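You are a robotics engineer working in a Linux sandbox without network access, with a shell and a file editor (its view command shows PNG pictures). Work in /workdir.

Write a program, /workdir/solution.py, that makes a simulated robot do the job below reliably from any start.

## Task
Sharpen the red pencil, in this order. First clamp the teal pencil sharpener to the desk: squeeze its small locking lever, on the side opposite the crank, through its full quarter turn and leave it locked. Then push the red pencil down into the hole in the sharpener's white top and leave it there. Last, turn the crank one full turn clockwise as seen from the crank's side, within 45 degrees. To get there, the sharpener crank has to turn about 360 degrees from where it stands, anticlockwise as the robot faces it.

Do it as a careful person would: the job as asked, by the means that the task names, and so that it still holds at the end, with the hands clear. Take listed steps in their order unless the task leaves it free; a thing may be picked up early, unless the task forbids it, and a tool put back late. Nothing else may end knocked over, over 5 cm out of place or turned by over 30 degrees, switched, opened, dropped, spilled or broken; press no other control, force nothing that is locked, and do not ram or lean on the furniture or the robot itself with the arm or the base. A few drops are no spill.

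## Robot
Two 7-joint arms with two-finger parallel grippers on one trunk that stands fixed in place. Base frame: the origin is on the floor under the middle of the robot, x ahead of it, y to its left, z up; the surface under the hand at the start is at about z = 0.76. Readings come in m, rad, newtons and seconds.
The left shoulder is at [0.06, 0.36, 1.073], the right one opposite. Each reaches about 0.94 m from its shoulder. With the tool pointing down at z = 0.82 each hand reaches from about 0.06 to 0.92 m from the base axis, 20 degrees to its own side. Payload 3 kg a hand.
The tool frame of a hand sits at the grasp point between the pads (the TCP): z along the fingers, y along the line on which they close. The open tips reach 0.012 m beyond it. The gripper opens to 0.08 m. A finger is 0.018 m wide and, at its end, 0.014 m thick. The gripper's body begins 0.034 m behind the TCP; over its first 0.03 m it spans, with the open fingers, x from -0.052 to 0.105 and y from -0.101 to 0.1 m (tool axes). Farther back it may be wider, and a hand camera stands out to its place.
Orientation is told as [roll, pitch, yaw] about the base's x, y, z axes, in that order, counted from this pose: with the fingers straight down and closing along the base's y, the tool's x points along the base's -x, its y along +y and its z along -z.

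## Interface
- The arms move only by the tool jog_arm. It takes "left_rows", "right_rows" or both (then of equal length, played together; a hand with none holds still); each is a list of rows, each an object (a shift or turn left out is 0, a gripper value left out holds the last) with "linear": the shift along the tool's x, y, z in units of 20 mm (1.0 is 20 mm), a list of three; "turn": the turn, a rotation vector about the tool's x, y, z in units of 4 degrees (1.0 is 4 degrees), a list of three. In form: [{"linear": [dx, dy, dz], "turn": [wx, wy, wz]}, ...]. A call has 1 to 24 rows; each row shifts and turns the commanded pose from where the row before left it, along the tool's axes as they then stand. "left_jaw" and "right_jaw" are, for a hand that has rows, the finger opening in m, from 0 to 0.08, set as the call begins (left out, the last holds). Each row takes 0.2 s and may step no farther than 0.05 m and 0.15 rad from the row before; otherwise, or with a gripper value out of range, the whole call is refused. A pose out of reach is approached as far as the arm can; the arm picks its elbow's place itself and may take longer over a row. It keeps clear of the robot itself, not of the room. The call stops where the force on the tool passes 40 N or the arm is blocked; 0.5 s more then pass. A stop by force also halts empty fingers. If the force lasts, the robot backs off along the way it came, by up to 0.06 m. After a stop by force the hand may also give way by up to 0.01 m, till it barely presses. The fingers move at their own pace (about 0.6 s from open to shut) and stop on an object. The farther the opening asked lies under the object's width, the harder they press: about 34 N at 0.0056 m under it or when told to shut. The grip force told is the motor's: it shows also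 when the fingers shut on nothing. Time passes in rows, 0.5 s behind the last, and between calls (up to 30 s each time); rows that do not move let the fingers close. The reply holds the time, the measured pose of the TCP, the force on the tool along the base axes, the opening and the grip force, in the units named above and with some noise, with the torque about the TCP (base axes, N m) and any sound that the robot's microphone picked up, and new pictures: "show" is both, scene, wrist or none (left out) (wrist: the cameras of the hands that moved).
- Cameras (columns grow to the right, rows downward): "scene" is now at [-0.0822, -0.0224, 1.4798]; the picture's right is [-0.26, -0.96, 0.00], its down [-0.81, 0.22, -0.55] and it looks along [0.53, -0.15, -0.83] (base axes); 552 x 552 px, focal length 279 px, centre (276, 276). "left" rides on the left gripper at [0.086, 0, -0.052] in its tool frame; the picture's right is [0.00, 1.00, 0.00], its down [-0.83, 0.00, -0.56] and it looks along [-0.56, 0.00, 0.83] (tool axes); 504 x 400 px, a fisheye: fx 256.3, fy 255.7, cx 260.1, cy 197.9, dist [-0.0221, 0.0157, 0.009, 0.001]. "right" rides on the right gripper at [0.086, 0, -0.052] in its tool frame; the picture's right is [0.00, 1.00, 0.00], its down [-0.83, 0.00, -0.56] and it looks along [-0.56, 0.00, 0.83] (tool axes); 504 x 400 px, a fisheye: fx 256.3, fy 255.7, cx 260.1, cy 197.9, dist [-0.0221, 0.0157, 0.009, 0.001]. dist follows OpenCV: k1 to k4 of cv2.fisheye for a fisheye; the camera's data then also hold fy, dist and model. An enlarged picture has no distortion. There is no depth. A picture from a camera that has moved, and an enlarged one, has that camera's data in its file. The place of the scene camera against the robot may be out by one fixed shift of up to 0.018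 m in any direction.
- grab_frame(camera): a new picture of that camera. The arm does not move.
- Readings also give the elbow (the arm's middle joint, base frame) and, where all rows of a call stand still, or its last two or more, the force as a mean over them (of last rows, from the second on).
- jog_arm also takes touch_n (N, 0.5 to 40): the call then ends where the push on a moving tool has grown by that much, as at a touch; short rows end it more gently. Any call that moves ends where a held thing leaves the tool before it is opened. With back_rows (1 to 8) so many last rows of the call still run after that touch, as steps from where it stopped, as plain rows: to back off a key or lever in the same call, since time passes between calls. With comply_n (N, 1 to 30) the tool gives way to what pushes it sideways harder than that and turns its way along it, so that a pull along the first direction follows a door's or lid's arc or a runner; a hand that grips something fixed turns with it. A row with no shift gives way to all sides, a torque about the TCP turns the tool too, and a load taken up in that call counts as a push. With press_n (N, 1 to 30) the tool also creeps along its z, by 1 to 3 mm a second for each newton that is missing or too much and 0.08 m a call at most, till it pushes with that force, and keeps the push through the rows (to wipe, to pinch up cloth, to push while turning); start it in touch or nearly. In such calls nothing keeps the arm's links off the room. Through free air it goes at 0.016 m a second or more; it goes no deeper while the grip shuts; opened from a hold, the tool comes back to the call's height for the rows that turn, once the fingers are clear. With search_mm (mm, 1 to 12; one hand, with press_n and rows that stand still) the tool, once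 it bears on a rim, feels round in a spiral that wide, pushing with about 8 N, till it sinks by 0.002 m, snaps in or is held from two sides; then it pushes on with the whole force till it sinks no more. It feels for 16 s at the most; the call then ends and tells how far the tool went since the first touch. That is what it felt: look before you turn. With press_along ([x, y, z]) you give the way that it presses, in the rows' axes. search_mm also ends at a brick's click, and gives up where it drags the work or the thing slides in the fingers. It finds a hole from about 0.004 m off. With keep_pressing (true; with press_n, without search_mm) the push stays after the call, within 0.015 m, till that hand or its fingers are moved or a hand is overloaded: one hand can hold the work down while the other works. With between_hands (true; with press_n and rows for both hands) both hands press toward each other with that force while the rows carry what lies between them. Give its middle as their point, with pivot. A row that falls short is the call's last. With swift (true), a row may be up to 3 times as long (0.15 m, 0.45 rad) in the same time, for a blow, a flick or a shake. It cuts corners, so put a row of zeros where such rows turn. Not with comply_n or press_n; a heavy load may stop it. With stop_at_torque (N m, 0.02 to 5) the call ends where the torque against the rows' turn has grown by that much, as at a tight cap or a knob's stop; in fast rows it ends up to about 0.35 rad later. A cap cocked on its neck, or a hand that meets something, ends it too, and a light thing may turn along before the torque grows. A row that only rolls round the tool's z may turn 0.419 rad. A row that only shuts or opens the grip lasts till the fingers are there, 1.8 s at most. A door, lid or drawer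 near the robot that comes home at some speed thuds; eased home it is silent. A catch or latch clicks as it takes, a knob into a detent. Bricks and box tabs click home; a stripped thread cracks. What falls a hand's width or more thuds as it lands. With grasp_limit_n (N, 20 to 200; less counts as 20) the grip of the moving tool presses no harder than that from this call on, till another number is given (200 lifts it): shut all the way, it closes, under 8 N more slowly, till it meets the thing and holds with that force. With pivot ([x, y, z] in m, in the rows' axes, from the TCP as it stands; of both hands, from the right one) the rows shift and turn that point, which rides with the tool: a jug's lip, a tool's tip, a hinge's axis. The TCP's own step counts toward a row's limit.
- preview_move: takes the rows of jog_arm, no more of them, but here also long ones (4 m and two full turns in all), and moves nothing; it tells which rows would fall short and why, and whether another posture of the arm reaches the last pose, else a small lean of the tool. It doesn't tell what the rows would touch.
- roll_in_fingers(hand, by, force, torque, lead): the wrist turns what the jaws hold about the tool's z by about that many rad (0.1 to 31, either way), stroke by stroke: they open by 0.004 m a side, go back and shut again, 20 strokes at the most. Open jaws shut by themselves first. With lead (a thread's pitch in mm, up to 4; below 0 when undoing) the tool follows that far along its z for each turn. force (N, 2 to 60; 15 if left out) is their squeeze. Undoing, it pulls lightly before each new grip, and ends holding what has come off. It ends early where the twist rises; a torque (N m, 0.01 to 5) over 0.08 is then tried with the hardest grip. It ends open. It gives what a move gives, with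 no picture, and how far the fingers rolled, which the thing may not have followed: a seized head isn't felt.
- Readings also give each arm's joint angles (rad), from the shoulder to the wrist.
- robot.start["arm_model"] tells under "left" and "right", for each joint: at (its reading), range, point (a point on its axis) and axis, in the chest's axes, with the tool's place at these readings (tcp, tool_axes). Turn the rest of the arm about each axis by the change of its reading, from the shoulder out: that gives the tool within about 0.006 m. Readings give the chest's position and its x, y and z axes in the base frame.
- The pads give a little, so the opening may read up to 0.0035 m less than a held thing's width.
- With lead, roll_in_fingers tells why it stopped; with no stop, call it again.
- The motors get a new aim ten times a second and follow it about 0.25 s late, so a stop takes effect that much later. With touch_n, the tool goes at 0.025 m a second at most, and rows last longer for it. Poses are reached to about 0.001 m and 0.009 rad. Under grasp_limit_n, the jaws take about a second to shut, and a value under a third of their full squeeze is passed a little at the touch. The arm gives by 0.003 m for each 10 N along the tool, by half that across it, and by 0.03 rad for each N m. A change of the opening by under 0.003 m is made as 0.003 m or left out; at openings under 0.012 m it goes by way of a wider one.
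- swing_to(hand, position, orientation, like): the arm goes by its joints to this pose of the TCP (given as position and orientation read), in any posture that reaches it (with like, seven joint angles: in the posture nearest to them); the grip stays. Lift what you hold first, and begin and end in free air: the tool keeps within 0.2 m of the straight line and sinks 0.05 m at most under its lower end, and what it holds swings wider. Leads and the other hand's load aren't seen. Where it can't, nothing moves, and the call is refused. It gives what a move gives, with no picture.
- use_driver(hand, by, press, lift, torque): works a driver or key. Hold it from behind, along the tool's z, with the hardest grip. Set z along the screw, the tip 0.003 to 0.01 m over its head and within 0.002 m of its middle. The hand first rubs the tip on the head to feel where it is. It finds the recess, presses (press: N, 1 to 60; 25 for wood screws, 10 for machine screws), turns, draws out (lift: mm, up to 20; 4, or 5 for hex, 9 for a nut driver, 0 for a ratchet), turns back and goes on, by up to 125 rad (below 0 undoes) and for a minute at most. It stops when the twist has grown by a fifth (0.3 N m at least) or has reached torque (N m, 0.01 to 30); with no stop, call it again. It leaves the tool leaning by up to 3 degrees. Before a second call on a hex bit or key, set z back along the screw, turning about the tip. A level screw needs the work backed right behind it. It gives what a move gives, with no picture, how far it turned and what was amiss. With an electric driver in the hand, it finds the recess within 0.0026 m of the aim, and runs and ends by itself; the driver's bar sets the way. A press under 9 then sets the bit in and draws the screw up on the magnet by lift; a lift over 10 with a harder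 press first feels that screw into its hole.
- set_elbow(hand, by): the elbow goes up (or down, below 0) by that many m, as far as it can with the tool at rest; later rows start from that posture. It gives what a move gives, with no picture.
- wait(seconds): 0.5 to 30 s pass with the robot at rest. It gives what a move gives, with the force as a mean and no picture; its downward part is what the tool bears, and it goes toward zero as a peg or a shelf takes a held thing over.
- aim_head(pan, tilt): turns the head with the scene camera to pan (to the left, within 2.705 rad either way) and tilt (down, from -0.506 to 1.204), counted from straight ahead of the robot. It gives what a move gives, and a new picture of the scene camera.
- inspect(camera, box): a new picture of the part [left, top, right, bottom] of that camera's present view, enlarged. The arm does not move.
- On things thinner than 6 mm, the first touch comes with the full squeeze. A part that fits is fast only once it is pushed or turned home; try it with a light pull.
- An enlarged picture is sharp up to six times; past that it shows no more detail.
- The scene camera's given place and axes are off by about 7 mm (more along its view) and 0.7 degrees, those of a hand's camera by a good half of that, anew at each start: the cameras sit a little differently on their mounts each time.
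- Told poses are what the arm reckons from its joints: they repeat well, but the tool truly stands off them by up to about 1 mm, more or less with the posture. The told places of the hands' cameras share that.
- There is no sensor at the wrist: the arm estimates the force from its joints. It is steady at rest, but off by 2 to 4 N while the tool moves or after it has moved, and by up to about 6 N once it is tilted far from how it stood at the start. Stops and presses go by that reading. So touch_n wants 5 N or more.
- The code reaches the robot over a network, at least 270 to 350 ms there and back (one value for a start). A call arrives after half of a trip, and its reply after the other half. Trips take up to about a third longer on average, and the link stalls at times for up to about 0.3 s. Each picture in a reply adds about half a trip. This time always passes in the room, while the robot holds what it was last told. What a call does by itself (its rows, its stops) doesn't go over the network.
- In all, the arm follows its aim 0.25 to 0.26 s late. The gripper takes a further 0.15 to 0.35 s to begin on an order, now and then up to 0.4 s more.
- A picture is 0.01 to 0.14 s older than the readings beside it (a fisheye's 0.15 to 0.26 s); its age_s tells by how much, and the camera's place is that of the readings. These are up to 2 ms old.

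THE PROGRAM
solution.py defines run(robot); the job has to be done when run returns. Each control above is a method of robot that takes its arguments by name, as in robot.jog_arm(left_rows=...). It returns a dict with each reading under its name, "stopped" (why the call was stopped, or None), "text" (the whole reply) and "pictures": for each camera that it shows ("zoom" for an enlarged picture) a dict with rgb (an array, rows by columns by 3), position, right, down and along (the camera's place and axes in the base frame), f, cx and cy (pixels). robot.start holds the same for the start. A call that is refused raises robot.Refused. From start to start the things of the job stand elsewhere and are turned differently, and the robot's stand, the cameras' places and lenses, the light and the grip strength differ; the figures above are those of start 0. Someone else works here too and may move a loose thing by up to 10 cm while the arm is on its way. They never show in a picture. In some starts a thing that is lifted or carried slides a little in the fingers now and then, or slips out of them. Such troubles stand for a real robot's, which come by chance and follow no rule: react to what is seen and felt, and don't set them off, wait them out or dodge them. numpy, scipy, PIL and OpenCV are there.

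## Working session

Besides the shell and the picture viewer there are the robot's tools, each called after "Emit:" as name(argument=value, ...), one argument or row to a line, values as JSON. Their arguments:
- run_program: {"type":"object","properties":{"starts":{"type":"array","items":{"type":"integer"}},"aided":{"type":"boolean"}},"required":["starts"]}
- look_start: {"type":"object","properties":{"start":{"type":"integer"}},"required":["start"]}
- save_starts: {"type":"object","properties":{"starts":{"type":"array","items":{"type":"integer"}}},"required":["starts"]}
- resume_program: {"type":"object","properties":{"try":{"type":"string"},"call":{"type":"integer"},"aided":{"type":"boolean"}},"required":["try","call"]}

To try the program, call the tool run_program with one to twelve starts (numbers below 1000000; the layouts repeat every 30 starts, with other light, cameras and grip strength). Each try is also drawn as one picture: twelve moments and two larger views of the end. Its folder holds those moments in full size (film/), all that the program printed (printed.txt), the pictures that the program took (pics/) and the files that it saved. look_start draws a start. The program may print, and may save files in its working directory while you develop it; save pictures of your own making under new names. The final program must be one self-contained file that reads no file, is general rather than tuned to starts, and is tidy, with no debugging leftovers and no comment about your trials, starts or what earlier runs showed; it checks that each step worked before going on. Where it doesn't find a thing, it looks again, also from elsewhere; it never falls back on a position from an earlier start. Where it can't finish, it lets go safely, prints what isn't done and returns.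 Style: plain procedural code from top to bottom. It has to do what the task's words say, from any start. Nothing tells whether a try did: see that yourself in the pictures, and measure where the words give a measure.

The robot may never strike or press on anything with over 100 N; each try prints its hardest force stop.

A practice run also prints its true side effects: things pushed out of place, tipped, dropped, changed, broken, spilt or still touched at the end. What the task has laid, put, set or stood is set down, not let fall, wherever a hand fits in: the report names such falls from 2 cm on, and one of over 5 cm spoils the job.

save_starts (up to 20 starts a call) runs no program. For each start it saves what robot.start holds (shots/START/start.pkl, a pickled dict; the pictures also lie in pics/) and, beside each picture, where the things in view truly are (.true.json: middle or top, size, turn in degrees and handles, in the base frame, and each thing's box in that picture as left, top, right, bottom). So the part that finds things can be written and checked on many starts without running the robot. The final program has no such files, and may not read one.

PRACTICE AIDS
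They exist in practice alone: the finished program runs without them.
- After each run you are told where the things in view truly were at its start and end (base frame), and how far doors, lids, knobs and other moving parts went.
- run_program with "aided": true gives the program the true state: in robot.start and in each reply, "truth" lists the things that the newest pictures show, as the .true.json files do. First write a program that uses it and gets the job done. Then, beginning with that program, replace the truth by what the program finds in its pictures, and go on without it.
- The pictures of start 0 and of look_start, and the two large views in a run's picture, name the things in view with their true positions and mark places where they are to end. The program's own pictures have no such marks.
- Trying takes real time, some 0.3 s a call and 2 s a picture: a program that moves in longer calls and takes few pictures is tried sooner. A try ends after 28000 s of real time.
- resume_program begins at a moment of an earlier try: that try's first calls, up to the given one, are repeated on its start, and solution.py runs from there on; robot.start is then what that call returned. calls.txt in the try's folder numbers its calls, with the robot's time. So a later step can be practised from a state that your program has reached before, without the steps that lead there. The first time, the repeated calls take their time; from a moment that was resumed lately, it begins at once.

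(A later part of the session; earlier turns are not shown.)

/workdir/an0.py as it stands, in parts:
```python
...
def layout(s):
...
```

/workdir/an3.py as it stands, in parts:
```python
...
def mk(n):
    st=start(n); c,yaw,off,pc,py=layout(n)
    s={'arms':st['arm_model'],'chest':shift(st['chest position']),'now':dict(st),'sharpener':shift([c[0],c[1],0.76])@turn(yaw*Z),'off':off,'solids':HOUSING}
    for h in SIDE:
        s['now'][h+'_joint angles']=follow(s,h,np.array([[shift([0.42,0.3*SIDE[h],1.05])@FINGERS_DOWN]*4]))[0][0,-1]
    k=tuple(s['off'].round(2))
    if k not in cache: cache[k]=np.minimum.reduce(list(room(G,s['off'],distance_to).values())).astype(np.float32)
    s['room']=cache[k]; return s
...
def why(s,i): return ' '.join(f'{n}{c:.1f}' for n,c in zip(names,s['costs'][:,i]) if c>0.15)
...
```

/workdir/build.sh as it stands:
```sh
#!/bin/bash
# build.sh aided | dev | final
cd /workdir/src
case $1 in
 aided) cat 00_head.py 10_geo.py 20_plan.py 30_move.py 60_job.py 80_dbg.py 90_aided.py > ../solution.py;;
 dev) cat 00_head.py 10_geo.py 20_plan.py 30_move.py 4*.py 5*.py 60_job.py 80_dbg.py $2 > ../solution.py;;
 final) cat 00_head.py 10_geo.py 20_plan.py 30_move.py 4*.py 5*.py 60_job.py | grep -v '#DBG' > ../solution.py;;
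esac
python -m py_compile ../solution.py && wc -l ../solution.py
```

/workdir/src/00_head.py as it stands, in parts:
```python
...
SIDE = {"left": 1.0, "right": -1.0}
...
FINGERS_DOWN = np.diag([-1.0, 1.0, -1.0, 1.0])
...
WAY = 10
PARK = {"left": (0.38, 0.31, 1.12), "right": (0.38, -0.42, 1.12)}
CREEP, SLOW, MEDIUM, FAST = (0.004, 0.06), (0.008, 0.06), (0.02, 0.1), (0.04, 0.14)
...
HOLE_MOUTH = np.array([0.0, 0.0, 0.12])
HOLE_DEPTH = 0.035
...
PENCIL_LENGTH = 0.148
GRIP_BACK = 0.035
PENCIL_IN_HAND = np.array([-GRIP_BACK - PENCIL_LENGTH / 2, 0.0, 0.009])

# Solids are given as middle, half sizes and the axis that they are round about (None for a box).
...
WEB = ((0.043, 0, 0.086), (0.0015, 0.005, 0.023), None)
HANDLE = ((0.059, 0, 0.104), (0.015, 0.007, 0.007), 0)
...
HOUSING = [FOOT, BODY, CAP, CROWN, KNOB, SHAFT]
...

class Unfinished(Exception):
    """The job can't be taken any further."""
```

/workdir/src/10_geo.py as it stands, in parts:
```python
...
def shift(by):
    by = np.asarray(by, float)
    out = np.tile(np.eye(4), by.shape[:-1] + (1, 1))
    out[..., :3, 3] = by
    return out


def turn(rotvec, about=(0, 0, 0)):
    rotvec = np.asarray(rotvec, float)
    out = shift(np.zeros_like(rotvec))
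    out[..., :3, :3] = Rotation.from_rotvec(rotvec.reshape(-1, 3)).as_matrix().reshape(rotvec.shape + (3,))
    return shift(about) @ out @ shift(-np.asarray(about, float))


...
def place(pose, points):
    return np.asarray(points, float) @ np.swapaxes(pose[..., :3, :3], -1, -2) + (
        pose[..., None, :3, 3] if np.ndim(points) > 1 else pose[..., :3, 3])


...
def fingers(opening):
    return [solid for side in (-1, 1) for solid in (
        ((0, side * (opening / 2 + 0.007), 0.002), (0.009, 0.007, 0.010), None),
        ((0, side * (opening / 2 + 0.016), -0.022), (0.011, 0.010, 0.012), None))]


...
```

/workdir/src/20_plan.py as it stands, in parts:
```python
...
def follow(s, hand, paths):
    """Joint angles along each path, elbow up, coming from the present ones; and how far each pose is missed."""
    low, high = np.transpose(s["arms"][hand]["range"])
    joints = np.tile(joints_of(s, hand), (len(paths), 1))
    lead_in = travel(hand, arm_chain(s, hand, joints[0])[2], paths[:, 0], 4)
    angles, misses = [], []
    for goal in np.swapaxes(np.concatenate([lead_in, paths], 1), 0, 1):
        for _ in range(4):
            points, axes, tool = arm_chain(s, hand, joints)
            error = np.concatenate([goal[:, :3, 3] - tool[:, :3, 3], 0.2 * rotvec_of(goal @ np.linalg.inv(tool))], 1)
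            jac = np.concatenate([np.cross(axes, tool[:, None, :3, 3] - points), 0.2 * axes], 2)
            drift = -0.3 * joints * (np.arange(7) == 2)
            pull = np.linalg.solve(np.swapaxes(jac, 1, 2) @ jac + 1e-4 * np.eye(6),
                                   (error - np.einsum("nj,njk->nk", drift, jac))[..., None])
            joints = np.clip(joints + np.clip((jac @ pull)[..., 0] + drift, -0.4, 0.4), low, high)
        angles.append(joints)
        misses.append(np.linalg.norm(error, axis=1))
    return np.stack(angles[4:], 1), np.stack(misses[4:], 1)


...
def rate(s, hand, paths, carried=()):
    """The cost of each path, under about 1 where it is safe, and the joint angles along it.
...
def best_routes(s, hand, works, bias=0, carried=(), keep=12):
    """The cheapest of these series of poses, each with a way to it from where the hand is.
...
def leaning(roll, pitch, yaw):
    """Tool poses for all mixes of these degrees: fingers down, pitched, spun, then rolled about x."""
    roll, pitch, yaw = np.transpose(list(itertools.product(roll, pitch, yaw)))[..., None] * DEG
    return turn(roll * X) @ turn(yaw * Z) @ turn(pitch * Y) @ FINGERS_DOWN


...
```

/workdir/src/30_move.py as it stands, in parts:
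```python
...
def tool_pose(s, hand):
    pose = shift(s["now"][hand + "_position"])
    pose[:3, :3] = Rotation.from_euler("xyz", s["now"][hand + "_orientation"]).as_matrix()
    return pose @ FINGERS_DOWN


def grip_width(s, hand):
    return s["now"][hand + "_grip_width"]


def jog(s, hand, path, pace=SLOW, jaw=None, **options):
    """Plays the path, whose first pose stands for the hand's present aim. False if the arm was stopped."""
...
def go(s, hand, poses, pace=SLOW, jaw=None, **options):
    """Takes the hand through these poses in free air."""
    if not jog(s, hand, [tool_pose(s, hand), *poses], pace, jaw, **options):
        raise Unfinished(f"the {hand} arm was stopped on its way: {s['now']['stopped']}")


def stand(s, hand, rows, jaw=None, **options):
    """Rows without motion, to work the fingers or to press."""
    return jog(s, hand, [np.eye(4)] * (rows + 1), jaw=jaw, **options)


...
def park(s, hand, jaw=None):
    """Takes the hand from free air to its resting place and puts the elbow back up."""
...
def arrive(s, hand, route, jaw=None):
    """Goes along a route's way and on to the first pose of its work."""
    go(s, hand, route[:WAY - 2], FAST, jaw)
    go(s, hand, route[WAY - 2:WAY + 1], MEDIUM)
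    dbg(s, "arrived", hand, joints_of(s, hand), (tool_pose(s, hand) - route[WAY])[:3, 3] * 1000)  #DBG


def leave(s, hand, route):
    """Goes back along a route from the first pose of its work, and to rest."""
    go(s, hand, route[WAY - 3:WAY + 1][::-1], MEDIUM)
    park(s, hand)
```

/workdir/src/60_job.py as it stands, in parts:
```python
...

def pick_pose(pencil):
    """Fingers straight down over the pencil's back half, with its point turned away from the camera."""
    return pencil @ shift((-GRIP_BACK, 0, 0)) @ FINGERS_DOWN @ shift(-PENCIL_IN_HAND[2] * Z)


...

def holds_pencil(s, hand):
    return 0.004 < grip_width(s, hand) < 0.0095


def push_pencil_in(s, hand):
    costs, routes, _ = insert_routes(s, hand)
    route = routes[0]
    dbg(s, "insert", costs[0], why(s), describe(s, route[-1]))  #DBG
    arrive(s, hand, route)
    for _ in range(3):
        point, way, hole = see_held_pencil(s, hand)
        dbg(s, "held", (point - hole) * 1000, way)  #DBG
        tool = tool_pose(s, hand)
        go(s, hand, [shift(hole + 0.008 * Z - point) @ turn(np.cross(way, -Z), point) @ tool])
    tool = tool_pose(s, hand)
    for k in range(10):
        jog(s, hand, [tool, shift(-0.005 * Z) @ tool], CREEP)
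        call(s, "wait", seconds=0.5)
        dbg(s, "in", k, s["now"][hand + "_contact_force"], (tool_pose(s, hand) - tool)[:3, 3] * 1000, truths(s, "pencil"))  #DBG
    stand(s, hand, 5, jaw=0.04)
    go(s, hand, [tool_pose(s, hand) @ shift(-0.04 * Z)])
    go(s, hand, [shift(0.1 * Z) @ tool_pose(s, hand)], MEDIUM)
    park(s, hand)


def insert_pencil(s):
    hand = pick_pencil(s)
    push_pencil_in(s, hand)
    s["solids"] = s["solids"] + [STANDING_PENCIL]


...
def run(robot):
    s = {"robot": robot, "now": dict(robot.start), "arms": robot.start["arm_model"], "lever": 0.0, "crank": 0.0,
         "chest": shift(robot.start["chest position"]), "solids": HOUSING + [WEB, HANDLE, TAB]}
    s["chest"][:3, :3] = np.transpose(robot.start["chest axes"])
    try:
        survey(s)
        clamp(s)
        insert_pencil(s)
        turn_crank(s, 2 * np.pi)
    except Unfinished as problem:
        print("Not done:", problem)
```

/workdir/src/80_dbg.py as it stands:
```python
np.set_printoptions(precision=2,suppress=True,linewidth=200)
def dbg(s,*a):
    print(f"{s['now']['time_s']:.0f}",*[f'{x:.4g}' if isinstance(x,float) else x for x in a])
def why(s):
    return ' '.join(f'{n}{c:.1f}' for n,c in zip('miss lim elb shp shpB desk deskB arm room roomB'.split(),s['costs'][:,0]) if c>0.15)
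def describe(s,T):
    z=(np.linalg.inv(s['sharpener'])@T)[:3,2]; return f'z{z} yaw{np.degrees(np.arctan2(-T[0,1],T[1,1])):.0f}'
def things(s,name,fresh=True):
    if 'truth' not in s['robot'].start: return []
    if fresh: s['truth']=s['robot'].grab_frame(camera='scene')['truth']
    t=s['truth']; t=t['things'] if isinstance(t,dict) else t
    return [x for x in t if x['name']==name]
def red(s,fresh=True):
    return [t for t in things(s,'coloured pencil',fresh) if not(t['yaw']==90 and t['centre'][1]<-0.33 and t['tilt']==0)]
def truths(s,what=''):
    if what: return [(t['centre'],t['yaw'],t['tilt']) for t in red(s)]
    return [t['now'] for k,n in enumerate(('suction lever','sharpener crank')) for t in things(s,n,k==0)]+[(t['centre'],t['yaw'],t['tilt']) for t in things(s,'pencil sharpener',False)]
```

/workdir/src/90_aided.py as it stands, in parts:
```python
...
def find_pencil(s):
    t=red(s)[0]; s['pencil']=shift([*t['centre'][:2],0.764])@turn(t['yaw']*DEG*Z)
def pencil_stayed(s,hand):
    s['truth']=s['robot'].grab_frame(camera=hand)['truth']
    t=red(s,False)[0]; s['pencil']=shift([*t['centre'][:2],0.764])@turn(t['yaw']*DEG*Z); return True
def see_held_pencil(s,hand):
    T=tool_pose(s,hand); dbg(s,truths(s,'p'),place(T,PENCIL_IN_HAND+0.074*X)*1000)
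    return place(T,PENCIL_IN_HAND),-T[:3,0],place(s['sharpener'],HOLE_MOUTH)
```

Emit:
run_program(
  starts=[4],
  aided=true,
)

```text
start 4: the program ran to its end; ended at 105 s after 37 calls; force stops 1, the hardest at 40 N; side effects: red pencil is still touched; picture: runs/012_start4/film.png
truly, at the start (base frame, m): suction lever middle [0.6, 0.195, 0.803], turned to 0.0 degrees (shut 0.0, open 90.0); coloured pencil middle [0.423, 0.178, 0.763], turned 107.0 degrees; sharpener hole top [0.6, 0.15, 0.845], turned 0.0 degrees; sharpener crank middle [0.6, 0.098, 0.851], turned to 0.0 degrees (shut 0.0, open 360.0); the mystery of the old mill cover middle [0.462, 0.518, 0.804], turned to -0.0 degrees (shut 0.0, open 178.0); paperback book middle [0.462, 0.518, 0.799], turned -49.0 degrees; hattie and the kite cover middle [0.46, 0.516, 0.794], turned to -0.0 degrees (shut 0.0, open 178.0); paperback book middle [0.46, 0.516, 0.787], turned -49.0 degrees; paperback book middle [0.46, 0.516, 0.778], turned -49.0 degrees; puzzle club cover middle [0.459, 0.515, 0.775], turned to -0.0 degrees (shut 0.0, open 178.0); paperback book middle [0.459, 0.515, 0.772], turned -48.0 degrees; the lilac summer cover middle [0.458, 0.514, 0.769], turned to -0.0 degrees (shut 0.0, open 178.0); tied bunch of flowers middle [0.326, 0.708, 0.993], turned 0.0 degrees; paperback book middle [0.457, 0.514, 0.764], turned -49.0 degrees; scribbled card middle [0.6, 0.31, 0.76], its own corners [[0.544, 0.359, 0.76], [0.583, 0.238, 0.76], [0.656, 0.261, 0.76], [0.617, 0.382, 0.76]], 100% lying open; pencil sharpener middle [0.6, 0.15, 0.82], turned 0.0 degrees
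truly, at the end (base frame, m): suction lever middle [0.575, 0.195, 0.782], turned to 90.0 degrees (shut 0.0, open 90.0); coloured pencil middle [0.582, 0.12, 0.901], turned 53.0 degrees; sharpener hole top [0.597, 0.151, 0.845], turned 1.0 degrees; sharpener crank middle [0.606, 0.099, 0.849], turned to 21.6 degrees (shut 0.0, open 360.0); pencil sharpener middle [0.597, 0.151, 0.82], turned 1.0 degrees; shavings tray middle [0.586, 0.15, 0.789], turned 1.0 degrees; scribbled card middle [0.6, 0.31, 0.76], its own corners [[0.544, 0.359, 0.76], [0.583, 0.238, 0.76], [0.656, 0.261, 0.76], [0.617, 0.382, 0.76]], 100% lying open; dial middle [0.74, -0.11, 0.808], turned to 0.0 degrees (shut 0.0, open 355.0); reading timer middle [0.74, -0.11, 0.777], turned -90.0 degrees; desk lamp middle [0.865, 0.075, 0.988], turned -20.0 degrees; rubber stamp middle [0.67, -0.22, 0.799], turned -78.0 degrees; sponge middle [0.86, -0.13, 0.776]; the mystery of the old mill cover middle [0.462, 0.518, 0.804], turned to -0.0 degrees (shut 0.0, open 178.0); paperback book middle [0.462, 0.518, 0.799], turned -49.0 degrees; hattie and the kite cover middle [0.46, 0.516, 0.794], turned to -0.0 degrees (shut 0.0, open 178.0); paperback book middle [0.46, 0.516, 0.787], turned -49.0 degrees
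truly, parts that move: suction lever turns from 0 (shut) to 90 (open) degrees: 0 at the start, 0 to 90 on the way, 90 at the end; sharpener crank turns from 0 (shut) to 360 (open) degrees: 0 at the start, 0 to 21.6 on the way, 21.6 at the end; the mystery of the old mill cover turns from 0 (shut) to 178 (open) degrees: -0 at the start, -0 to -0 on the way, -0 at the end; hattie and the kite cover turns from 0 (shut) to 178 (open) degrees: -0 at the start, -0 to -0 on the way, -0 at the end; puzzle club cover turns from 0 (shut) to 178 (open) degrees: -0 at the start, -0 to -0 on the way, -0 at the end; the lilac summer cover turns from 0 (shut) to 178 (open) degrees: -0 at the start, -0 to -0 on the way, -0 at the end; dial turns from 0 (shut) to 355 (open) degrees: 0 at the start, 0 to 0 on the way, 0 at the end
8 true [0.0, 0.0, ([0.6, 0.15, 0.82], 0.0, 0)]
8 places [-0.41]
8 lever 1.033 left z[-0.71  0.   -0.71] yaw90
30 arrived right [ 0.81  0.6  -0.19  1.77  1.35  0.71 -1.96] [0.7  0.73 0.87]
36 cap 0.0572
38 push 0.4084 arm0.3 z[ 0.51  0.16 -0.84] yaw-106 [ 0.17  0.41  0.02  2.17  1.1   0.55 -2.7 ]
45 arrived left [ 0.3   0.41 -0.12  2.16  1.15  0.59 -2.73] [-0.53  0.56 -0.23]
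52 pushed [4.0, 2.7, 5.7] [83.8, -0.0, ([0.597, 0.15, 0.82], 1.0, 0)]
56 pressed [-3.2, 4.3, 26.0] [ 1.63  1.66 -1.74] [90.0, -0.0, ([0.597, 0.15, 0.82], 1.0, 0)]
74 true [90.0, -0.0, ([0.597, 0.15, 0.82], 1.0, 0)]
74 pick left 256.5 miss255.1 lim1.5 118 shp26.3 desk83.0 deskB8.5
74 pick right 0.1699  117 shp25.1 desk83.0 deskB8.5 roomB0.4
84 arrived right [ 0.99  0.53 -0.06  1.92  0.04  0.69 -0.96] [ 0.07 -0.53  0.4 ]
92 picked 0.0064
100 insert 117 shp25.1 desk83.0 deskB8.5 roomB0.4 z[-1.    0.02 -0.  ] yaw90
105 stopped right stopped in row 21 (right hand): the force on the tool passed its limit at 40 N (the readings are from after the stop); the commanded pose is now the measured one [2.5, -1.6, 3.3]
Not done: the right arm was stopped on its way: stopped in row 21 (right hand): the force on the tool passed its limit at 40 N (the readings are from after the stop); the commanded pose is now the measured one
```

```bash
cd /workdir; python - <<'EOF'
p='/workdir/src/60_job.py'; t=open(p).read()
a=t.index("def pick_pose"); b=t.index("def holds_pencil")
t=t[:a]+'''def pick_pose(pencil, facing):
    """Fingers straight down round the pencil's back half, with its point along the tool's x times facing."""
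    return pencil @ turn(np.pi * (facing > 0) * Z) @ FINGERS_DOWN @ shift((-facing * -GRIP_BACK * -1, 0, -PENCIL_DEPTH))


def insert_routes(s, hand, facing):
    """Ways to bring the pencil upright over the hole, from where it can be pushed in."""
    middle = np.array([facing * GRIP_BACK, 0, PENCIL_DEPTH])
    pencil = (middle, (PENCIL_LENGTH / 2, 0.004, 0.004), 0)
    upright = leaning([0], [-90 * facing], range(-170, 190, 10)) @ shift(-middle)
    over = shift(place(s["sharpener"], HOLE_MOUTH) + (PENCIL_LENGTH / 2 + HOVER) * Z) @ upright[:, None]
    pushed_in = rate(s, hand, shift(-(HOVER + HOLE_DEPTH) * Z) @ over, fingers(0.04))[0]
    return best_routes(s, hand, over, pushed_in, [pencil])


def pick_pencil(s):
    """Picks the pencil up. Gives the hand and the way round that it was taken."""
    find_pencil(s)
    options = []
    for hand, facing in itertools.product(SIDE, (-1, 1)):
        works = np.array([[shift(height * Z) @ pick_pose(s["pencil"], facing) for height in (0.08, 0.03)]])
        costs, routes, _ = best_routes(s, hand, works)
        dbg(s, "pick", hand, facing, costs[0], why(s), "|", insert_routes(s, hand, facing)[0][0], why(s))  #DBG
        options.append((costs[0] + insert_routes(s, hand, facing)[0][0], hand, facing, routes[0]))
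    _, hand, facing, route = min(options, key=lambda option: option[0])
    arrive(s, hand, route, 0.03)
    if pencil_stayed(s, hand):
        grip = pick_pose(s["pencil"], facing)
        go(s, hand, [shift(0.03 * Z) @ grip], MEDIUM)
        go(s, hand, [grip])
        stand(s, hand, 6, jaw=0, grasp_limit_n=200)
        jog(s, hand, [grip, shift(0.03 * Z) @ grip])
        dbg(s, "picked", grip_width(s, hand))  #DBG
    leave(s, hand, route)
    return hand, facing


'''+t[b:]
t=t.replace("(-facing * -GRIP_BACK * -1, 0, -PENCIL_DEPTH)","(-facing * GRIP_BACK, 0, -PENCIL_DEPTH)")
t=t.replace("def push_pencil_in(s, hand):\n    costs, routes, _ = insert_routes(s, hand)","def push_pencil_in(s, hand, facing):\n    costs, routes, _ = insert_routes(s, hand, facing)")
t=t.replace("see_held_pencil(s, hand)","see_held_pencil(s, hand, facing)").replace("""    hand = pick_pencil(s)
    push_pencil_in(s, hand)""","""    hand, facing = pick_pencil(s)
    push_pencil_in(s, hand, facing)""")
open(p,'w').write(t)
p='/workdir/src/00_head.py'; t=open(p).read()
t=t.replace("GRIP_BACK = 0.035\nPENCIL_IN_HAND = np.array([-GRIP_BACK - PENCIL_LENGTH / 2, 0.0, 0.009])\n","GRIP_BACK = 0.04\nPENCIL_DEPTH = 0.009\nHOVER = 0.02\n")
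open(p,'w').write(t)
p='/workdir/src/90_aided.py'; t=open(p).read()
a=t.index("def see_held_pencil")
t=t[:a]+'''def see_held_pencil(s,hand,facing):
    T=tool_pose(s,hand); dbg(s,truths(s,'p'),place(T,(facing*GRIP_BACK,0,PENCIL_DEPTH))*1000)
    return place(T,(facing*(GRIP_BACK+.074),0,PENCIL_DEPTH)),facing*T[:3,0],place(s['sharpener'],HOLE_MOUTH)
'''
open(p,'w').write(t)
EOF
./build.sh aided; cat > an4.py <<'EOF'
from an3 import *
exec(open('src/60_job.py').read())
for n in eval(sys.argv[1]):
    s=mk(n); s['solids']=HOUSING+[WEB,HANDLE]; c,yaw,off,pc,py=layout(n); P=shift([*pc[:2],.764])@turn(py*Z); out=[]
    for h in SIDE: s['now'][h+'_joint angles']=follow(s,h,np.array([[shift(PARK[h])@FINGERS_DOWN]*4]))[0][0,-1]
    for h,f in itertools.product(SIDE,(-1,1)):
        c1=best_routes(s,h,np.array([[shift(z*Z)@pick_pose(P,f) for z in (.08,.03)]]))[0][0]; c2,R,J=insert_routes(s,h,f)
        out.append(f'{h[0]}{f:+d} {min(c1,99):4.1f} {c2[0]:3.1f} az{np.degrees(np.arctan2(R[0,-1,1,2],R[0,-1,0,2])):4.0f}')
    print(f'{n:2d}',' | '.join(out),flush=True)
EOF
export OMP_NUM_THREADS=1; python an4.py "range(0,30,2)" > o1.txt & python an4.py "range(1,30,2)" >o2.txt; wait; cat o1.txt o2.txt; grep -n "" runs/012_start4/calls.txt | sed -n 20,32p
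```

```text
692 ../solution.py
 0 l-1  0.0 0.0 az -90 | l+1  0.0 0.0 az -90 | r-1  0.1 0.0 az -80 | r+1  0.1 0.0 az  80
 2 l-1  0.0 0.0 az-120 | l+1  0.0 0.0 az-130 | r-1  0.7 0.1 az  90 | r+1  0.7 0.0 az  70
 4 l-1 99.0 0.0 az-140 | l+1  0.1 0.0 az-140 | r-1  0.2 0.0 az  90 | r+1 39.0 1.1 az  60
 6 l-1  0.6 0.0 az-100 | l+1  0.1 0.0 az-110 | r-1  0.2 0.1 az  90 | r+1  1.0 0.0 az  80
 8 l-1  0.1 0.0 az  50 | l+1  0.1 0.0 az -80 | r-1  0.3 0.0 az -70 | r+1  0.3 0.1 az  70
10 l-1  0.0 0.0 az-100 | l+1  0.0 0.0 az-110 | r-1  0.1 0.1 az  90 | r+1  0.1 0.1 az  60
12 l-1  0.1 0.0 az-140 | l+1  0.1 0.0 az-140 | r-1  0.7 0.0 az 100 | r+1  0.7 0.0 az 100
14 l-1  0.1 0.0 az-120 | l+1 68.2 0.0 az-110 | r-1  0.7 0.1 az 100 | r+1  0.7 0.0 az  70
16 l-1  0.0 0.0 az-120 | l+1  0.0 0.0 az-120 | r-1  0.6 0.0 az  90 | r+1  0.6 0.0 az  90
18 l-1  0.1 0.0 az-120 | l+1 99.0 0.0 az-110 | r-1  0.8 0.1 az -50 | r+1  0.6 0.0 az  70
20 l-1  0.1 0.0 az-120 | l+1  0.1 0.0 az-110 | r-1  1.3 0.0 az  90 | r+1  1.3 0.0 az  90
22 l-1  0.2 0.0 az-120 | l+1  0.2 0.0 az-110 | r-1  0.3 0.0 az  90 | r+1  0.3 0.0 az  90
24 l-1  0.0 0.0 az-120 | l+1 99.0 0.0 az-110 | r-1 39.6 0.1 az -40 | r+1  0.2 0.0 az  80
26 l-1 99.0 0.0 az-120 | l+1  0.1 0.0 az-100 | r-1 99.0 0.1 az  90 | r+1 99.0 0.0 az  70
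28 l-1  0.4 0.0 az-120 | l+1  0.4 0.0 az-110 | r-1  3.2 0.1 az  90 | r+1  0.5 1.1 az 100
 1 l-1  0.1 0.0 az  40 | l+1 47.4 0.0 az -70 | r-1 99.0 0.0 az  90 | r+1  0.3 0.0 az  70
 3 l-1  0.0 0.0 az-120 | l+1  0.0 0.0 az-100 | r-1  0.1 0.0 az  90 | r+1  0.1 0.0 az  80
 5 l-1  0.2 0.0 az-130 | l+1  0.2 0.0 az-110 | r-1  0.5 0.0 az  90 | r+1  1.2 0.0 az  80
 7 l-1  0.1 0.0 az-140 | l+1 99.0 0.0 az-140 | r-1  1.2 0.0 az  90 | r+1  0.7 0.0 az  90
 9 l-1  0.2 0.0 az-110 | l+1 99.0 0.0 az-110 | r-1  0.7 0.1 az  90 | r+1  0.7 0.1 az  80
11 l-1  0.8 0.0 az -90 | l+1  0.8 0.0 az -90 | r-1  0.4 0.1 az 110 | r+1  0.4 0.1 az 110
13 l-1 99.0 0.0 az-120 | l+1  0.0 0.0 az-110 | r-1  0.3 0.0 az  90 | r+1  8.6 0.0 az  90
15 l-1  0.1 0.0 az-120 | l+1  0.1 0.0 az-130 | r-1  0.8 0.0 az  90 | r+1  0.8 0.0 az  90
17 l-1  0.4 0.0 az-130 | l+1  0.4 0.0 az-110 | r-1  0.2 0.0 az  90 | r+1  0.2 0.0 az  90
19 l-1  0.0 0.0 az-120 | l+1  0.0 0.0 az-110 | r-1  0.4 0.1 az  90 | r+1  0.4 0.0 az  80
21 l-1 99.0 0.0 az  80 | l+1  0.1 0.0 az-110 | r-1  0.5 0.2 az  -0 | r+1 99.0 0.0 az  80
23 l-1  0.1 0.0 az-130 | l+1  0.1 0.0 az-110 | r-1  0.1 0.1 az 100 | r+1  0.1 0.1 az 100
25 l-1  0.1 0.0 az-100 | l+1  0.1 0.0 az-110 | r-1  0.1 0.0 az -50 | r+1  0.1 0.0 az  70
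27 l-1 39.9 0.0 az-120 | l+1  0.1 0.0 az-110 | r-1  1.0 0.0 az  90 | r+1  1.0 0.0 az  90
29 l-1  0.0 0.0 az-120 | l+1  0.1 0.0 az-110 | r-1  0.2 0.1 az  90 | r+1  0.1 0.1 az  60
20:20 60.5 s jog_arm
21:21 64.7 s jog_arm
22:22 67.1 s jog_arm
23:23 70.0 s jog_arm
24:24 74.1 s jog_arm
25:25 74.5 s grab_frame
26:26 75.0 s grab_frame
27:27 75.7 s grab_frame
28:28 81.3 s jog_arm
29:29 84.0 s jog_arm
30:30 84.4 s grab_frame
31:31 86.0 s jog_arm
32:32 87.7 s jog_arm
```

Emit:
run_program(
  starts=[4],
  aided=true,
)

```text
start 4: the program ran to its end; ended at 96 s after 35 calls; force stops 0; side effects: none; picture: runs/013_start4/film.png
truly, at the start (base frame, m): suction lever middle [0.6, 0.195, 0.803], turned to 0.0 degrees (shut 0.0, open 90.0); coloured pencil middle [0.423, 0.178, 0.763], turned 107.0 degrees; sharpener hole top [0.6, 0.15, 0.845], turned 0.0 degrees; sharpener crank middle [0.6, 0.098, 0.851], turned to 0.0 degrees (shut 0.0, open 360.0); the mystery of the old mill cover middle [0.462, 0.518, 0.804], turned to -0.0 degrees (shut 0.0, open 178.0); paperback book middle [0.462, 0.518, 0.799], turned -49.0 degrees; hattie and the kite cover middle [0.46, 0.516, 0.794], turned to -0.0 degrees (shut 0.0, open 178.0); paperback book middle [0.46, 0.516, 0.787], turned -49.0 degrees; paperback book middle [0.46, 0.516, 0.778], turned -49.0 degrees; puzzle club cover middle [0.459, 0.515, 0.775], turned to -0.0 degrees (shut 0.0, open 178.0); paperback book middle [0.459, 0.515, 0.772], turned -48.0 degrees; the lilac summer cover middle [0.458, 0.514, 0.769], turned to -0.0 degrees (shut 0.0, open 178.0); tied bunch of flowers middle [0.326, 0.708, 0.993], turned 0.0 degrees; paperback book middle [0.457, 0.514, 0.764], turned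 -49.0 degrees; scribbled card middle [0.6, 0.31, 0.76], its own corners [[0.544, 0.359, 0.76], [0.583, 0.238, 0.76], [0.656, 0.261, 0.76], [0.617, 0.382, 0.76]], 100% lying open; pencil sharpener middle [0.6, 0.15, 0.82], turned 0.0 degrees
truly, at the end (base frame, m): suction lever middle [0.576, 0.195, 0.782], turned to 90.0 degrees (shut 0.0, open 90.0); coloured pencil middle [0.423, 0.177, 0.763], turned 107.0 degrees; sharpener hole top [0.598, 0.15, 0.845], turned 1.0 degrees; sharpener crank middle [0.599, 0.098, 0.851], turned to -0.0 degrees (shut 0.0, open 360.0); pencil sharpener middle [0.598, 0.15, 0.82], turned 1.0 degrees; shavings tray middle [0.587, 0.15, 0.789], turned 1.0 degrees; scribbled card middle [0.6, 0.31, 0.76], its own corners [[0.544, 0.359, 0.76], [0.583, 0.238, 0.76], [0.656, 0.261, 0.76], [0.617, 0.382, 0.76]], 100% lying open; coloured pencil middle [0.38, -0.451, 0.763], turned 90.0 degrees; coloured pencil middle [0.45, -0.401, 0.763], turned 90.0 degrees; hattie and the kite cover middle [0.46, 0.516, 0.794], turned to -0.0 degrees (shut 0.0, open 178.0); the mystery of the old mill cover middle [0.462, 0.518, 0.804], turned to -0.0 degrees (shut 0.0, open 178.0); paperback book middle [0.462, 0.518, 0.799], turned -49.0 degrees; paperback book middle [0.46, 0.516, 0.787], turned -49.0 degrees; paperback book middle [0.46, 0.516, 0.778], turned -49.0 degrees; paperback book middle [0.459, 0.515, 0.772], turned -48.0 degrees; paperback book middle [0.457, 0.514, 0.764], turned -49.0 degrees
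truly, parts that move: suction lever turns from 0 (shut) to 90 (open) degrees: 0 at the start, 0 to 90 on the way, 90 at the end; sharpener crank turns from 0 (shut) to 360 (open) degrees: 0 at the start, 0 to 0 on the way, -0 at the end; the mystery of the old mill cover turns from 0 (shut) to 178 (open) degrees: -0 at the start, -0 to -0 on the way, -0 at the end; hattie and the kite cover turns from 0 (shut) to 178 (open) degrees: -0 at the start, -0 to -0 on the way, -0 at the end; puzzle club cover turns from 0 (shut) to 178 (open) degrees: -0 at the start, -0 to -0 on the way, -0 at the end; the lilac summer cover turns from 0 (shut) to 178 (open) degrees: -0 at the start, -0 to -0 on the way, -0 at the end; dial turns from 0 (shut) to 355 (open) degrees: 0 at the start, 0 to 0 on the way, 0 at the end
8 true [0.0, 0.0, ([0.6, 0.15, 0.82], 0.0, 0)]
8 places [-0.41]
8 lever 1.032 left z[-0.71  0.   -0.71] yaw90
30 arrived right [ 0.8   0.6  -0.19  1.77  1.35  0.72 -1.96] [1.1  0.33 1.57]
36 cap 0.0572
39 push 0.3887 arm0.3 z[ 0.51  0.16 -0.84] yaw-106 [ 0.17  0.41  0.02  2.17  1.1   0.55 -2.7 ]
46 arrived left [ 0.3   0.41 -0.12  2.16  1.15  0.59 -2.72] [-0.93 -0.04  0.47]
53 pushed [5.1, 3.6, 6.9] [85.8, -0.0, ([0.598, 0.15, 0.82], 1.0, 0)]
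56 pressed [-1.7, 4.0, 23.2] [ 1.33  2.06 -1.64] [90.0, -0.0, ([0.598, 0.15, 0.82], 1.0, 0)]
75 true [90.0, -0.0, ([0.598, 0.15, 0.82], 1.0, 0)]
75 pick left -1 240.3 miss238.8 lim1.5 | 0 
75 pick left 1 0.07715  | 0 
75 pick right -1 0.1924  | 0.01457 
75 pick right 1 38.7 miss37.1 lim1.5 | 1.202 lim0.5
86 arrived left [ 0.38  0.11  0.14  2.62 -0.04  0.41 -0.71] [-0.49  0.55  0.2 ]
94 picked 0.0064
96 stopped left stopped in row 6 (left hand): the held thing left the tool; the commanded pose is now the measured one [0.0, 2.4, 0.3]
Not done: the left arm was stopped on its way: stopped in row 6 (left hand): the held thing left the tool; the commanded pose is now the measured one
```

View /workdir/runs/013_start4/film.png

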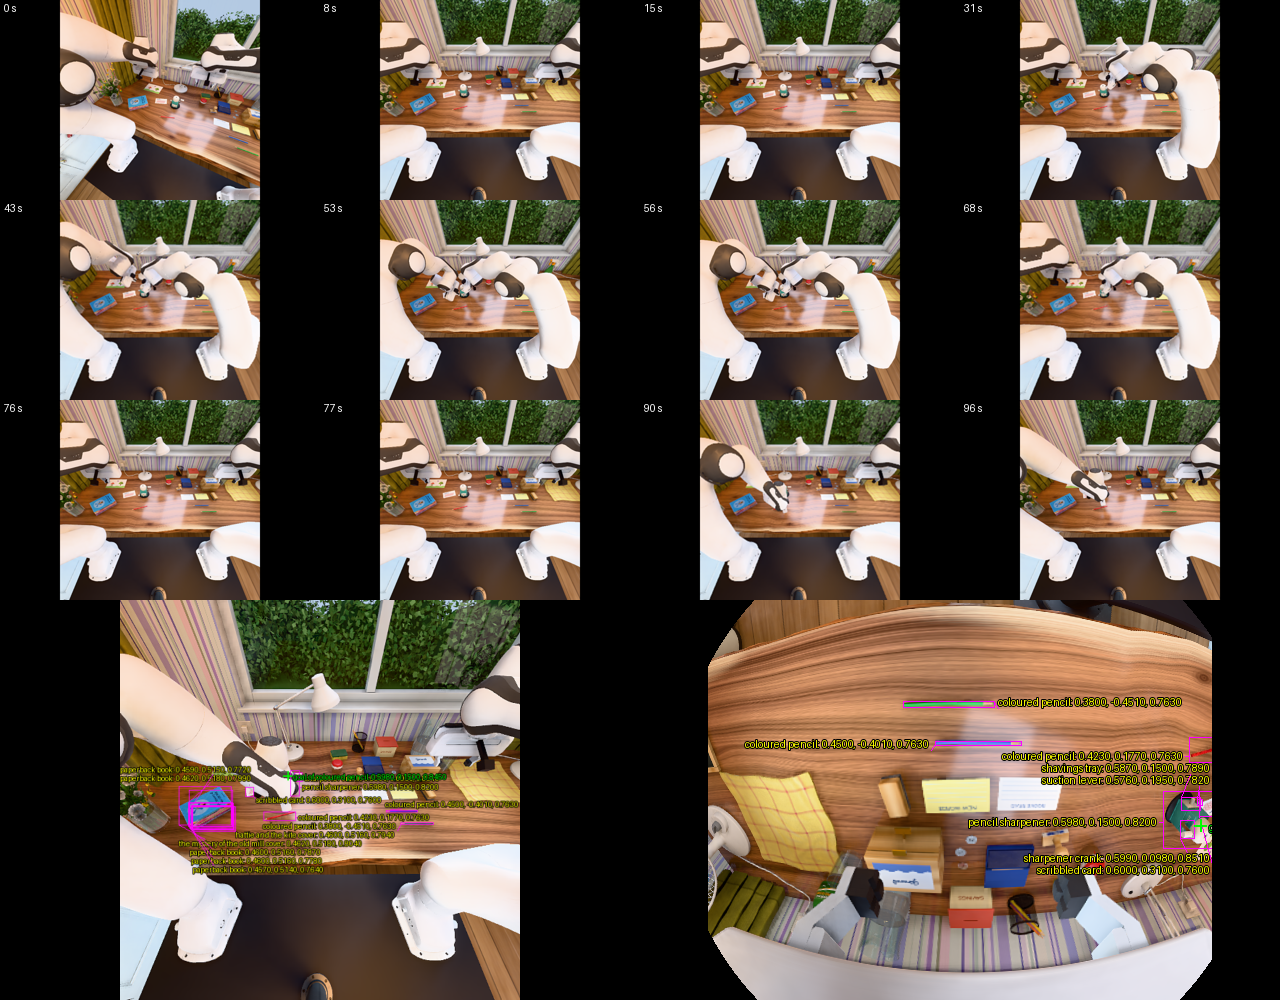

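```bash
cd /workdir; tail -8 runs/013_start4/calls.txt; ls runs/013_start4 runs/013_start4/film
```

```text
28 84.0 s jog_arm
29 86.0 s jog_arm
30 86.4 s grab_frame
31 88.2 s jog_arm
32 89.9 s jog_arm
33 92.4 s jog_arm
34 94.1 s jog_arm
35 95.8 s jog_arm
runs/013_start4:
calls.txt
film
film.png
pics
printed.txt
solution.py

runs/013_start4/film:
00_0s.png
01_8s.png
02_15s.png
03_31s.png
04_43s.png
05_53s.png
06_56s.png
07_68s.png
08_76s.png
09_77s.png
10_90s.png
11_96s.png
```

```bash
cd /workdir; python - <<'EOF'
p='/workdir/src/00_head.py'; t=open(p).read()
t=t.replace('''class Unfinished(Exception):
    """The job can't be taken any further."""
''','''class Upset(Exception):
    """Something did not go as planned, so the step has to be begun again."""
''')
open(p,'w').write(t)
p='/workdir/src/30_move.py'; t=open(p).read()
t=t.replace("raise Unfinished(","raise Upset(")
t=t.replace('''    """Goes along a route's way and on to the first pose of its work."""
''','''    """Goes along a route's way and on to the first pose of its work."""
''')
open(p,'w').write(t)
p='/workdir/src/60_job.py'; t=open(p).read()
t=t.replace("raise Unfinished(","raise Upset(").replace("except Unfinished","except Upset")
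t=t.replace('''    leave(s, hand, route)
    return hand, facing
''','''    go(s, hand, [shift(0.15 * Z) @ route[WAY]], MEDIUM)
    return hand, facing
''')
t=t.replace('''    hand, facing = pick_pencil(s)
    push_pencil_in(s, hand, facing)
''','''    for _ in range(4):
        try:
            hand, facing = pick_pencil(s)
            push_pencil_in(s, hand, facing)
            break
        except Upset as problem:
            for hand in SIDE:
                park(s, hand)
''')
open(p,'w').write(t)
EOF
./build.sh aided
```

```text
698 ../solution.py
```

Emit:
run_program(
  starts=[4],
  aided=true,
)

```text
start 4: the program ran to its end; ended at 285 s after 143 calls; force stops 0; side effects: none; picture: runs/014_start4/film.png
truly, at the start (base frame, m): suction lever middle [0.6, 0.195, 0.803], turned to 0.0 degrees (shut 0.0, open 90.0); coloured pencil middle [0.423, 0.178, 0.763], turned 107.0 degrees; sharpener hole top [0.6, 0.15, 0.845], turned 0.0 degrees; sharpener crank middle [0.6, 0.098, 0.851], turned to 0.0 degrees (shut 0.0, open 360.0); the mystery of the old mill cover middle [0.462, 0.518, 0.804], turned to -0.0 degrees (shut 0.0, open 178.0); paperback book middle [0.462, 0.518, 0.799], turned -49.0 degrees; hattie and the kite cover middle [0.46, 0.516, 0.794], turned to -0.0 degrees (shut 0.0, open 178.0); paperback book middle [0.46, 0.516, 0.787], turned -49.0 degrees; paperback book middle [0.46, 0.516, 0.778], turned -49.0 degrees; puzzle club cover middle [0.459, 0.515, 0.775], turned to -0.0 degrees (shut 0.0, open 178.0); paperback book middle [0.459, 0.515, 0.772], turned -48.0 degrees; the lilac summer cover middle [0.458, 0.514, 0.769], turned to -0.0 degrees (shut 0.0, open 178.0); tied bunch of flowers middle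 [0.326, 0.708, 0.993], turned 0.0 degrees; paperback book middle [0.457, 0.514, 0.764], turned -49.0 degrees; scribbled card middle [0.6, 0.31, 0.76], its own corners [[0.544, 0.359, 0.76], [0.583, 0.238, 0.76], [0.656, 0.261, 0.76], [0.617, 0.382, 0.76]], 100% lying open; pencil sharpener middle [0.6, 0.15, 0.82], turned 0.0 degrees
truly, at the end (base frame, m): suction lever middle [0.576, 0.195, 0.782], turned to 90.0 degrees (shut 0.0, open 90.0); coloured pencil middle [0.599, 0.155, 0.919], turned -109.0 degrees; sharpener hole top [0.598, 0.15, 0.845], turned 1.0 degrees; sharpener crank middle [0.599, 0.098, 0.851], turned to 361.2 degrees (shut 0.0, open 360.0); coloured pencil middle [0.38, -0.451, 0.763], turned 90.0 degrees; coloured pencil middle [0.45, -0.401, 0.763], turned 90.0 degrees; the mystery of the old mill cover middle [0.462, 0.518, 0.804], turned to -0.0 degrees (shut 0.0, open 178.0); paperback book middle [0.462, 0.518, 0.799], turned -49.0 degrees; hattie and the kite cover middle [0.46, 0.516, 0.794], turned to -0.0 degrees (shut 0.0, open 178.0); notepad middle [0.56, -0.44, 0.764], turned -88.0 degrees; paperback book middle [0.46, 0.516, 0.787], turned -49.0 degrees; pencil sharpener middle [0.598, 0.15, 0.82], turned 1.0 degrees; paperback book middle [0.46, 0.516, 0.778], turned -49.0 degrees; felt board eraser middle [0.555, -0.56, 0.776], turned 8.0 degrees; paperback book middle [0.459, 0.515, 0.772], turned -48.0 degrees; the lilac summer cover middle [0.458, 0.514, 0.769], turned to -0.0 degrees (shut 0.0, open 178.0)
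truly, parts that move: suction lever turns from 0 (shut) to 90 (open) degrees: 0 at the start, 0 to 90 on the way, 90 at the end; sharpener crank turns from 0 (shut) to 360 (open) degrees: 0 at the start, 0 to 361.2 on the way, 361.2 at the end; the mystery of the old mill cover turns from 0 (shut) to 178 (open) degrees: -0 at the start, -0 to -0 on the way, -0 at the end; hattie and the kite cover turns from 0 (shut) to 178 (open) degrees: -0 at the start, -0 to -0 on the way, -0 at the end; puzzle club cover turns from 0 (shut) to 178 (open) degrees: -0 at the start, -0 to -0 on the way, -0 at the end; the lilac summer cover turns from 0 (shut) to 178 (open) degrees: -0 at the start, -0 to -0 on the way, -0 at the end; dial turns from 0 (shut) to 355 (open) degrees: 0 at the start, 0 to 0 on the way, 0 at the end; winding key turns from 0 (shut) to 1440 (open) degrees: -0 at the start, -0 to -0 on the way, -0 at the end
 -118.0, 90)] [598.38 149.84 961.83]
102 held [ 0.38 -0.51  7.83] [-0. -0. -1.]
104 [([0.598, 0.15, 0.962], 160.0, 90)] [598.2  149.98 962.78]
104 held [0.22 0.26 8.78] [ 0.  0. -1.]
108 in 0 [1.0, -0.4, -0.6] [-0.1  0.2 -5. ] [([0.598, 0.15, 0.956], 160.0, 90)]
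111 in 1 [0.7, 0.0, -1.5] [ -0.1   0.2 -10.2] [([0.598, 0.15, 0.951], -114.0, 90)]
114 in 2 [0.1, 0.3, -1.3] [ -0.2   0.3 -15. ] [([0.598, 0.15, 0.946], -115.0, 90)]
118 in 3 [0.7, 0.2, -2.0] [ -0.1   0.3 -20.1] [([0.598, 0.15, 0.941], -115.0, 90)]
121 in 4 [1.6, 0.0, -2.0] [ -0.3   0.5 -25. ] [([0.598, 0.15, 0.936], -115.0, 90)]
124 in 5 [0.7, 0.5, -2.5] [ -0.2   0.4 -29.5] [([0.598, 0.15, 0.931], -115.0, 90)]
128 in 6 [0.2, 0.3, -1.2] [ -0.2   0.6 -34.6] [([0.598, 0.15, 0.926], -115.0, 90)]
131 in 7 [0.0, 0.0, -1.3] [ -0.2   0.6 -40. ] [([0.598, 0.15, 0.921], -114.0, 90)]
134 in 8 [-0.4, 1.2, 7.2] [  0.3   0.2 -42.2] [([0.598, 0.15, 0.919], -134.0, 90)]
137 in 9 [-0.1, 1.8, 17.0] [ -0.4  -0.3 -43.2] [([0.598, 0.149, 0.919], -70.0, 90)]
151 crank right False 0.01004 
158 arrived right [ 0.72  0.55 -0.07  1.8   0.24  0.64 -1.12] [ 1.24 -0.79  0.05]
166 stroke z[-0.17  0.07 -0.98] yaw91  0.0131 0.0131 [-3.1, 0.3, 5.7] [90.0, 29.4, ([0.598, 0.15, 0.82], 1.0, 0)]
177 stroke z[-0.17  0.43 -0.89] yaw91  0.0131 0.0131 [-0.6, 0.3, 5.8] [90.0, 57.8, ([0.598, 0.15, 0.82], 1.0, 0)]
187 stroke z[-0.29  0.47 -0.83] yaw91  0.0133 0.0133 [2.4, 0.3, 3.7] [90.0, 87.8, ([0.598, 0.15, 0.82], 1.0, 0)]
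197 stroke z[-0.41  0.45 -0.8 ] yaw91  0.0134 0.0135 [3.2, -1.0, 3.9] [90.0, 118.7, ([0.598, 0.15, 0.82], 1.0, 0)]
207 stroke z[-0.41  0.17 -0.9 ] yaw91  0.0134 0.0134 [5.8, 0.1, 2.9] [90.0, 146.5, ([0.597, 0.15, 0.82], 1.0, 0)]
216 stroke z[-0.41  0.06 -0.91] yaw91  0.0135 0.0134 [5.6, 1.2, 2.4] [90.0, 177.7, ([0.597, 0.15, 0.82], 0.0, 0)]
225 stroke z[-0.41  0.06 -0.91] yaw91  0.0135 0.0135 [4.3, 0.1, 0.3] [90.0, 206.3, ([0.597, 0.15, 0.82], 0.0, 0)]
234 stroke z[-0.41 -0.07 -0.91] yaw91  0.0134 0.0134 [2.4, 3.6, -0.4] [90.0, 237.5, ([0.597, 0.15, 0.82], 0.0, 0)]
244 stroke z[-0.52 -0.01 -0.86] yaw91  0.0134 0.0134 [1.2, 0.3, -1.4] [90.0, 266.4, ([0.597, 0.15, 0.82], 0.0, 0)]
254 stroke z[-0.62 -0.21 -0.76] yaw91  0.0134 0.0134 [-2.6, -3.6, 0.7] [90.0, 297.4, ([0.597, 0.15, 0.82], 1.0, 0)]
265 stroke z[-0.62 -0.06 -0.79] yaw91  0.0135 0.0135 [-2.9, -2.0, 2.6] [90.0, 326.6, ([0.597, 0.15, 0.82], 1.0, 0)]
275 stroke z[-0.62  0.05 -0.79] yaw91  0.0135 0.0135 [-3.0, -2.0, 2.4] [90.0, 360.6, ([0.598, 0.15, 0.82], 1.0, 0)]
```

```bash
cd /workdir; head -24 runs/014_start4/printed.txt | tail -16
```

```text
54 pressed [-2.9, 4.7, 22.8] [ 2.23  2.06 -1.94] [90.0, -0.0, ([0.597, 0.15, 0.82], 1.0, 0)]
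72 true [90.0, -0.0, ([0.598, 0.15, 0.82], 1.0, 0)]
72 pick left -1 240.3 miss238.8 lim1.5 | 0 
72 pick left 1 0.07678  | 0 
72 pick right -1 0.2006 lim0.2 | 0.01899 
72 pick right 1 38.65 miss37.1 lim1.5 | 1.215 lim0.5
82 arrived left [ 0.38  0.11  0.15  2.62 -0.03  0.41 -0.72] [-0.49  0.95 -0.2 ]
90 picked 0.0064
94 insert 0  z[ 0.63 -0.78 -0.  ] yaw-140
100 arrived left [ 0.01  0.88  0.04  1.26  1.    2.23 -2.32] [ 0.81  0.01 -1.  ]
100 [([0.598, 0.15, 0.973], 164.0, 90)] [598.7  150.17 973.  ]
100 held [ 0.55  0.4  19.  ] [-0.  0. -1.]
102 [([0.598, 0.15, 0.961], -118.0, 90)] [598.38 149.84 961.83]
102 held [ 0.38 -0.51  7.83] [-0. -0. -1.]
104 [([0.598, 0.15, 0.962], 160.0, 90)] [598.2  149.98 962.78]
104 held [0.22 0.26 8.78] [ 0.  0. -1.]
```

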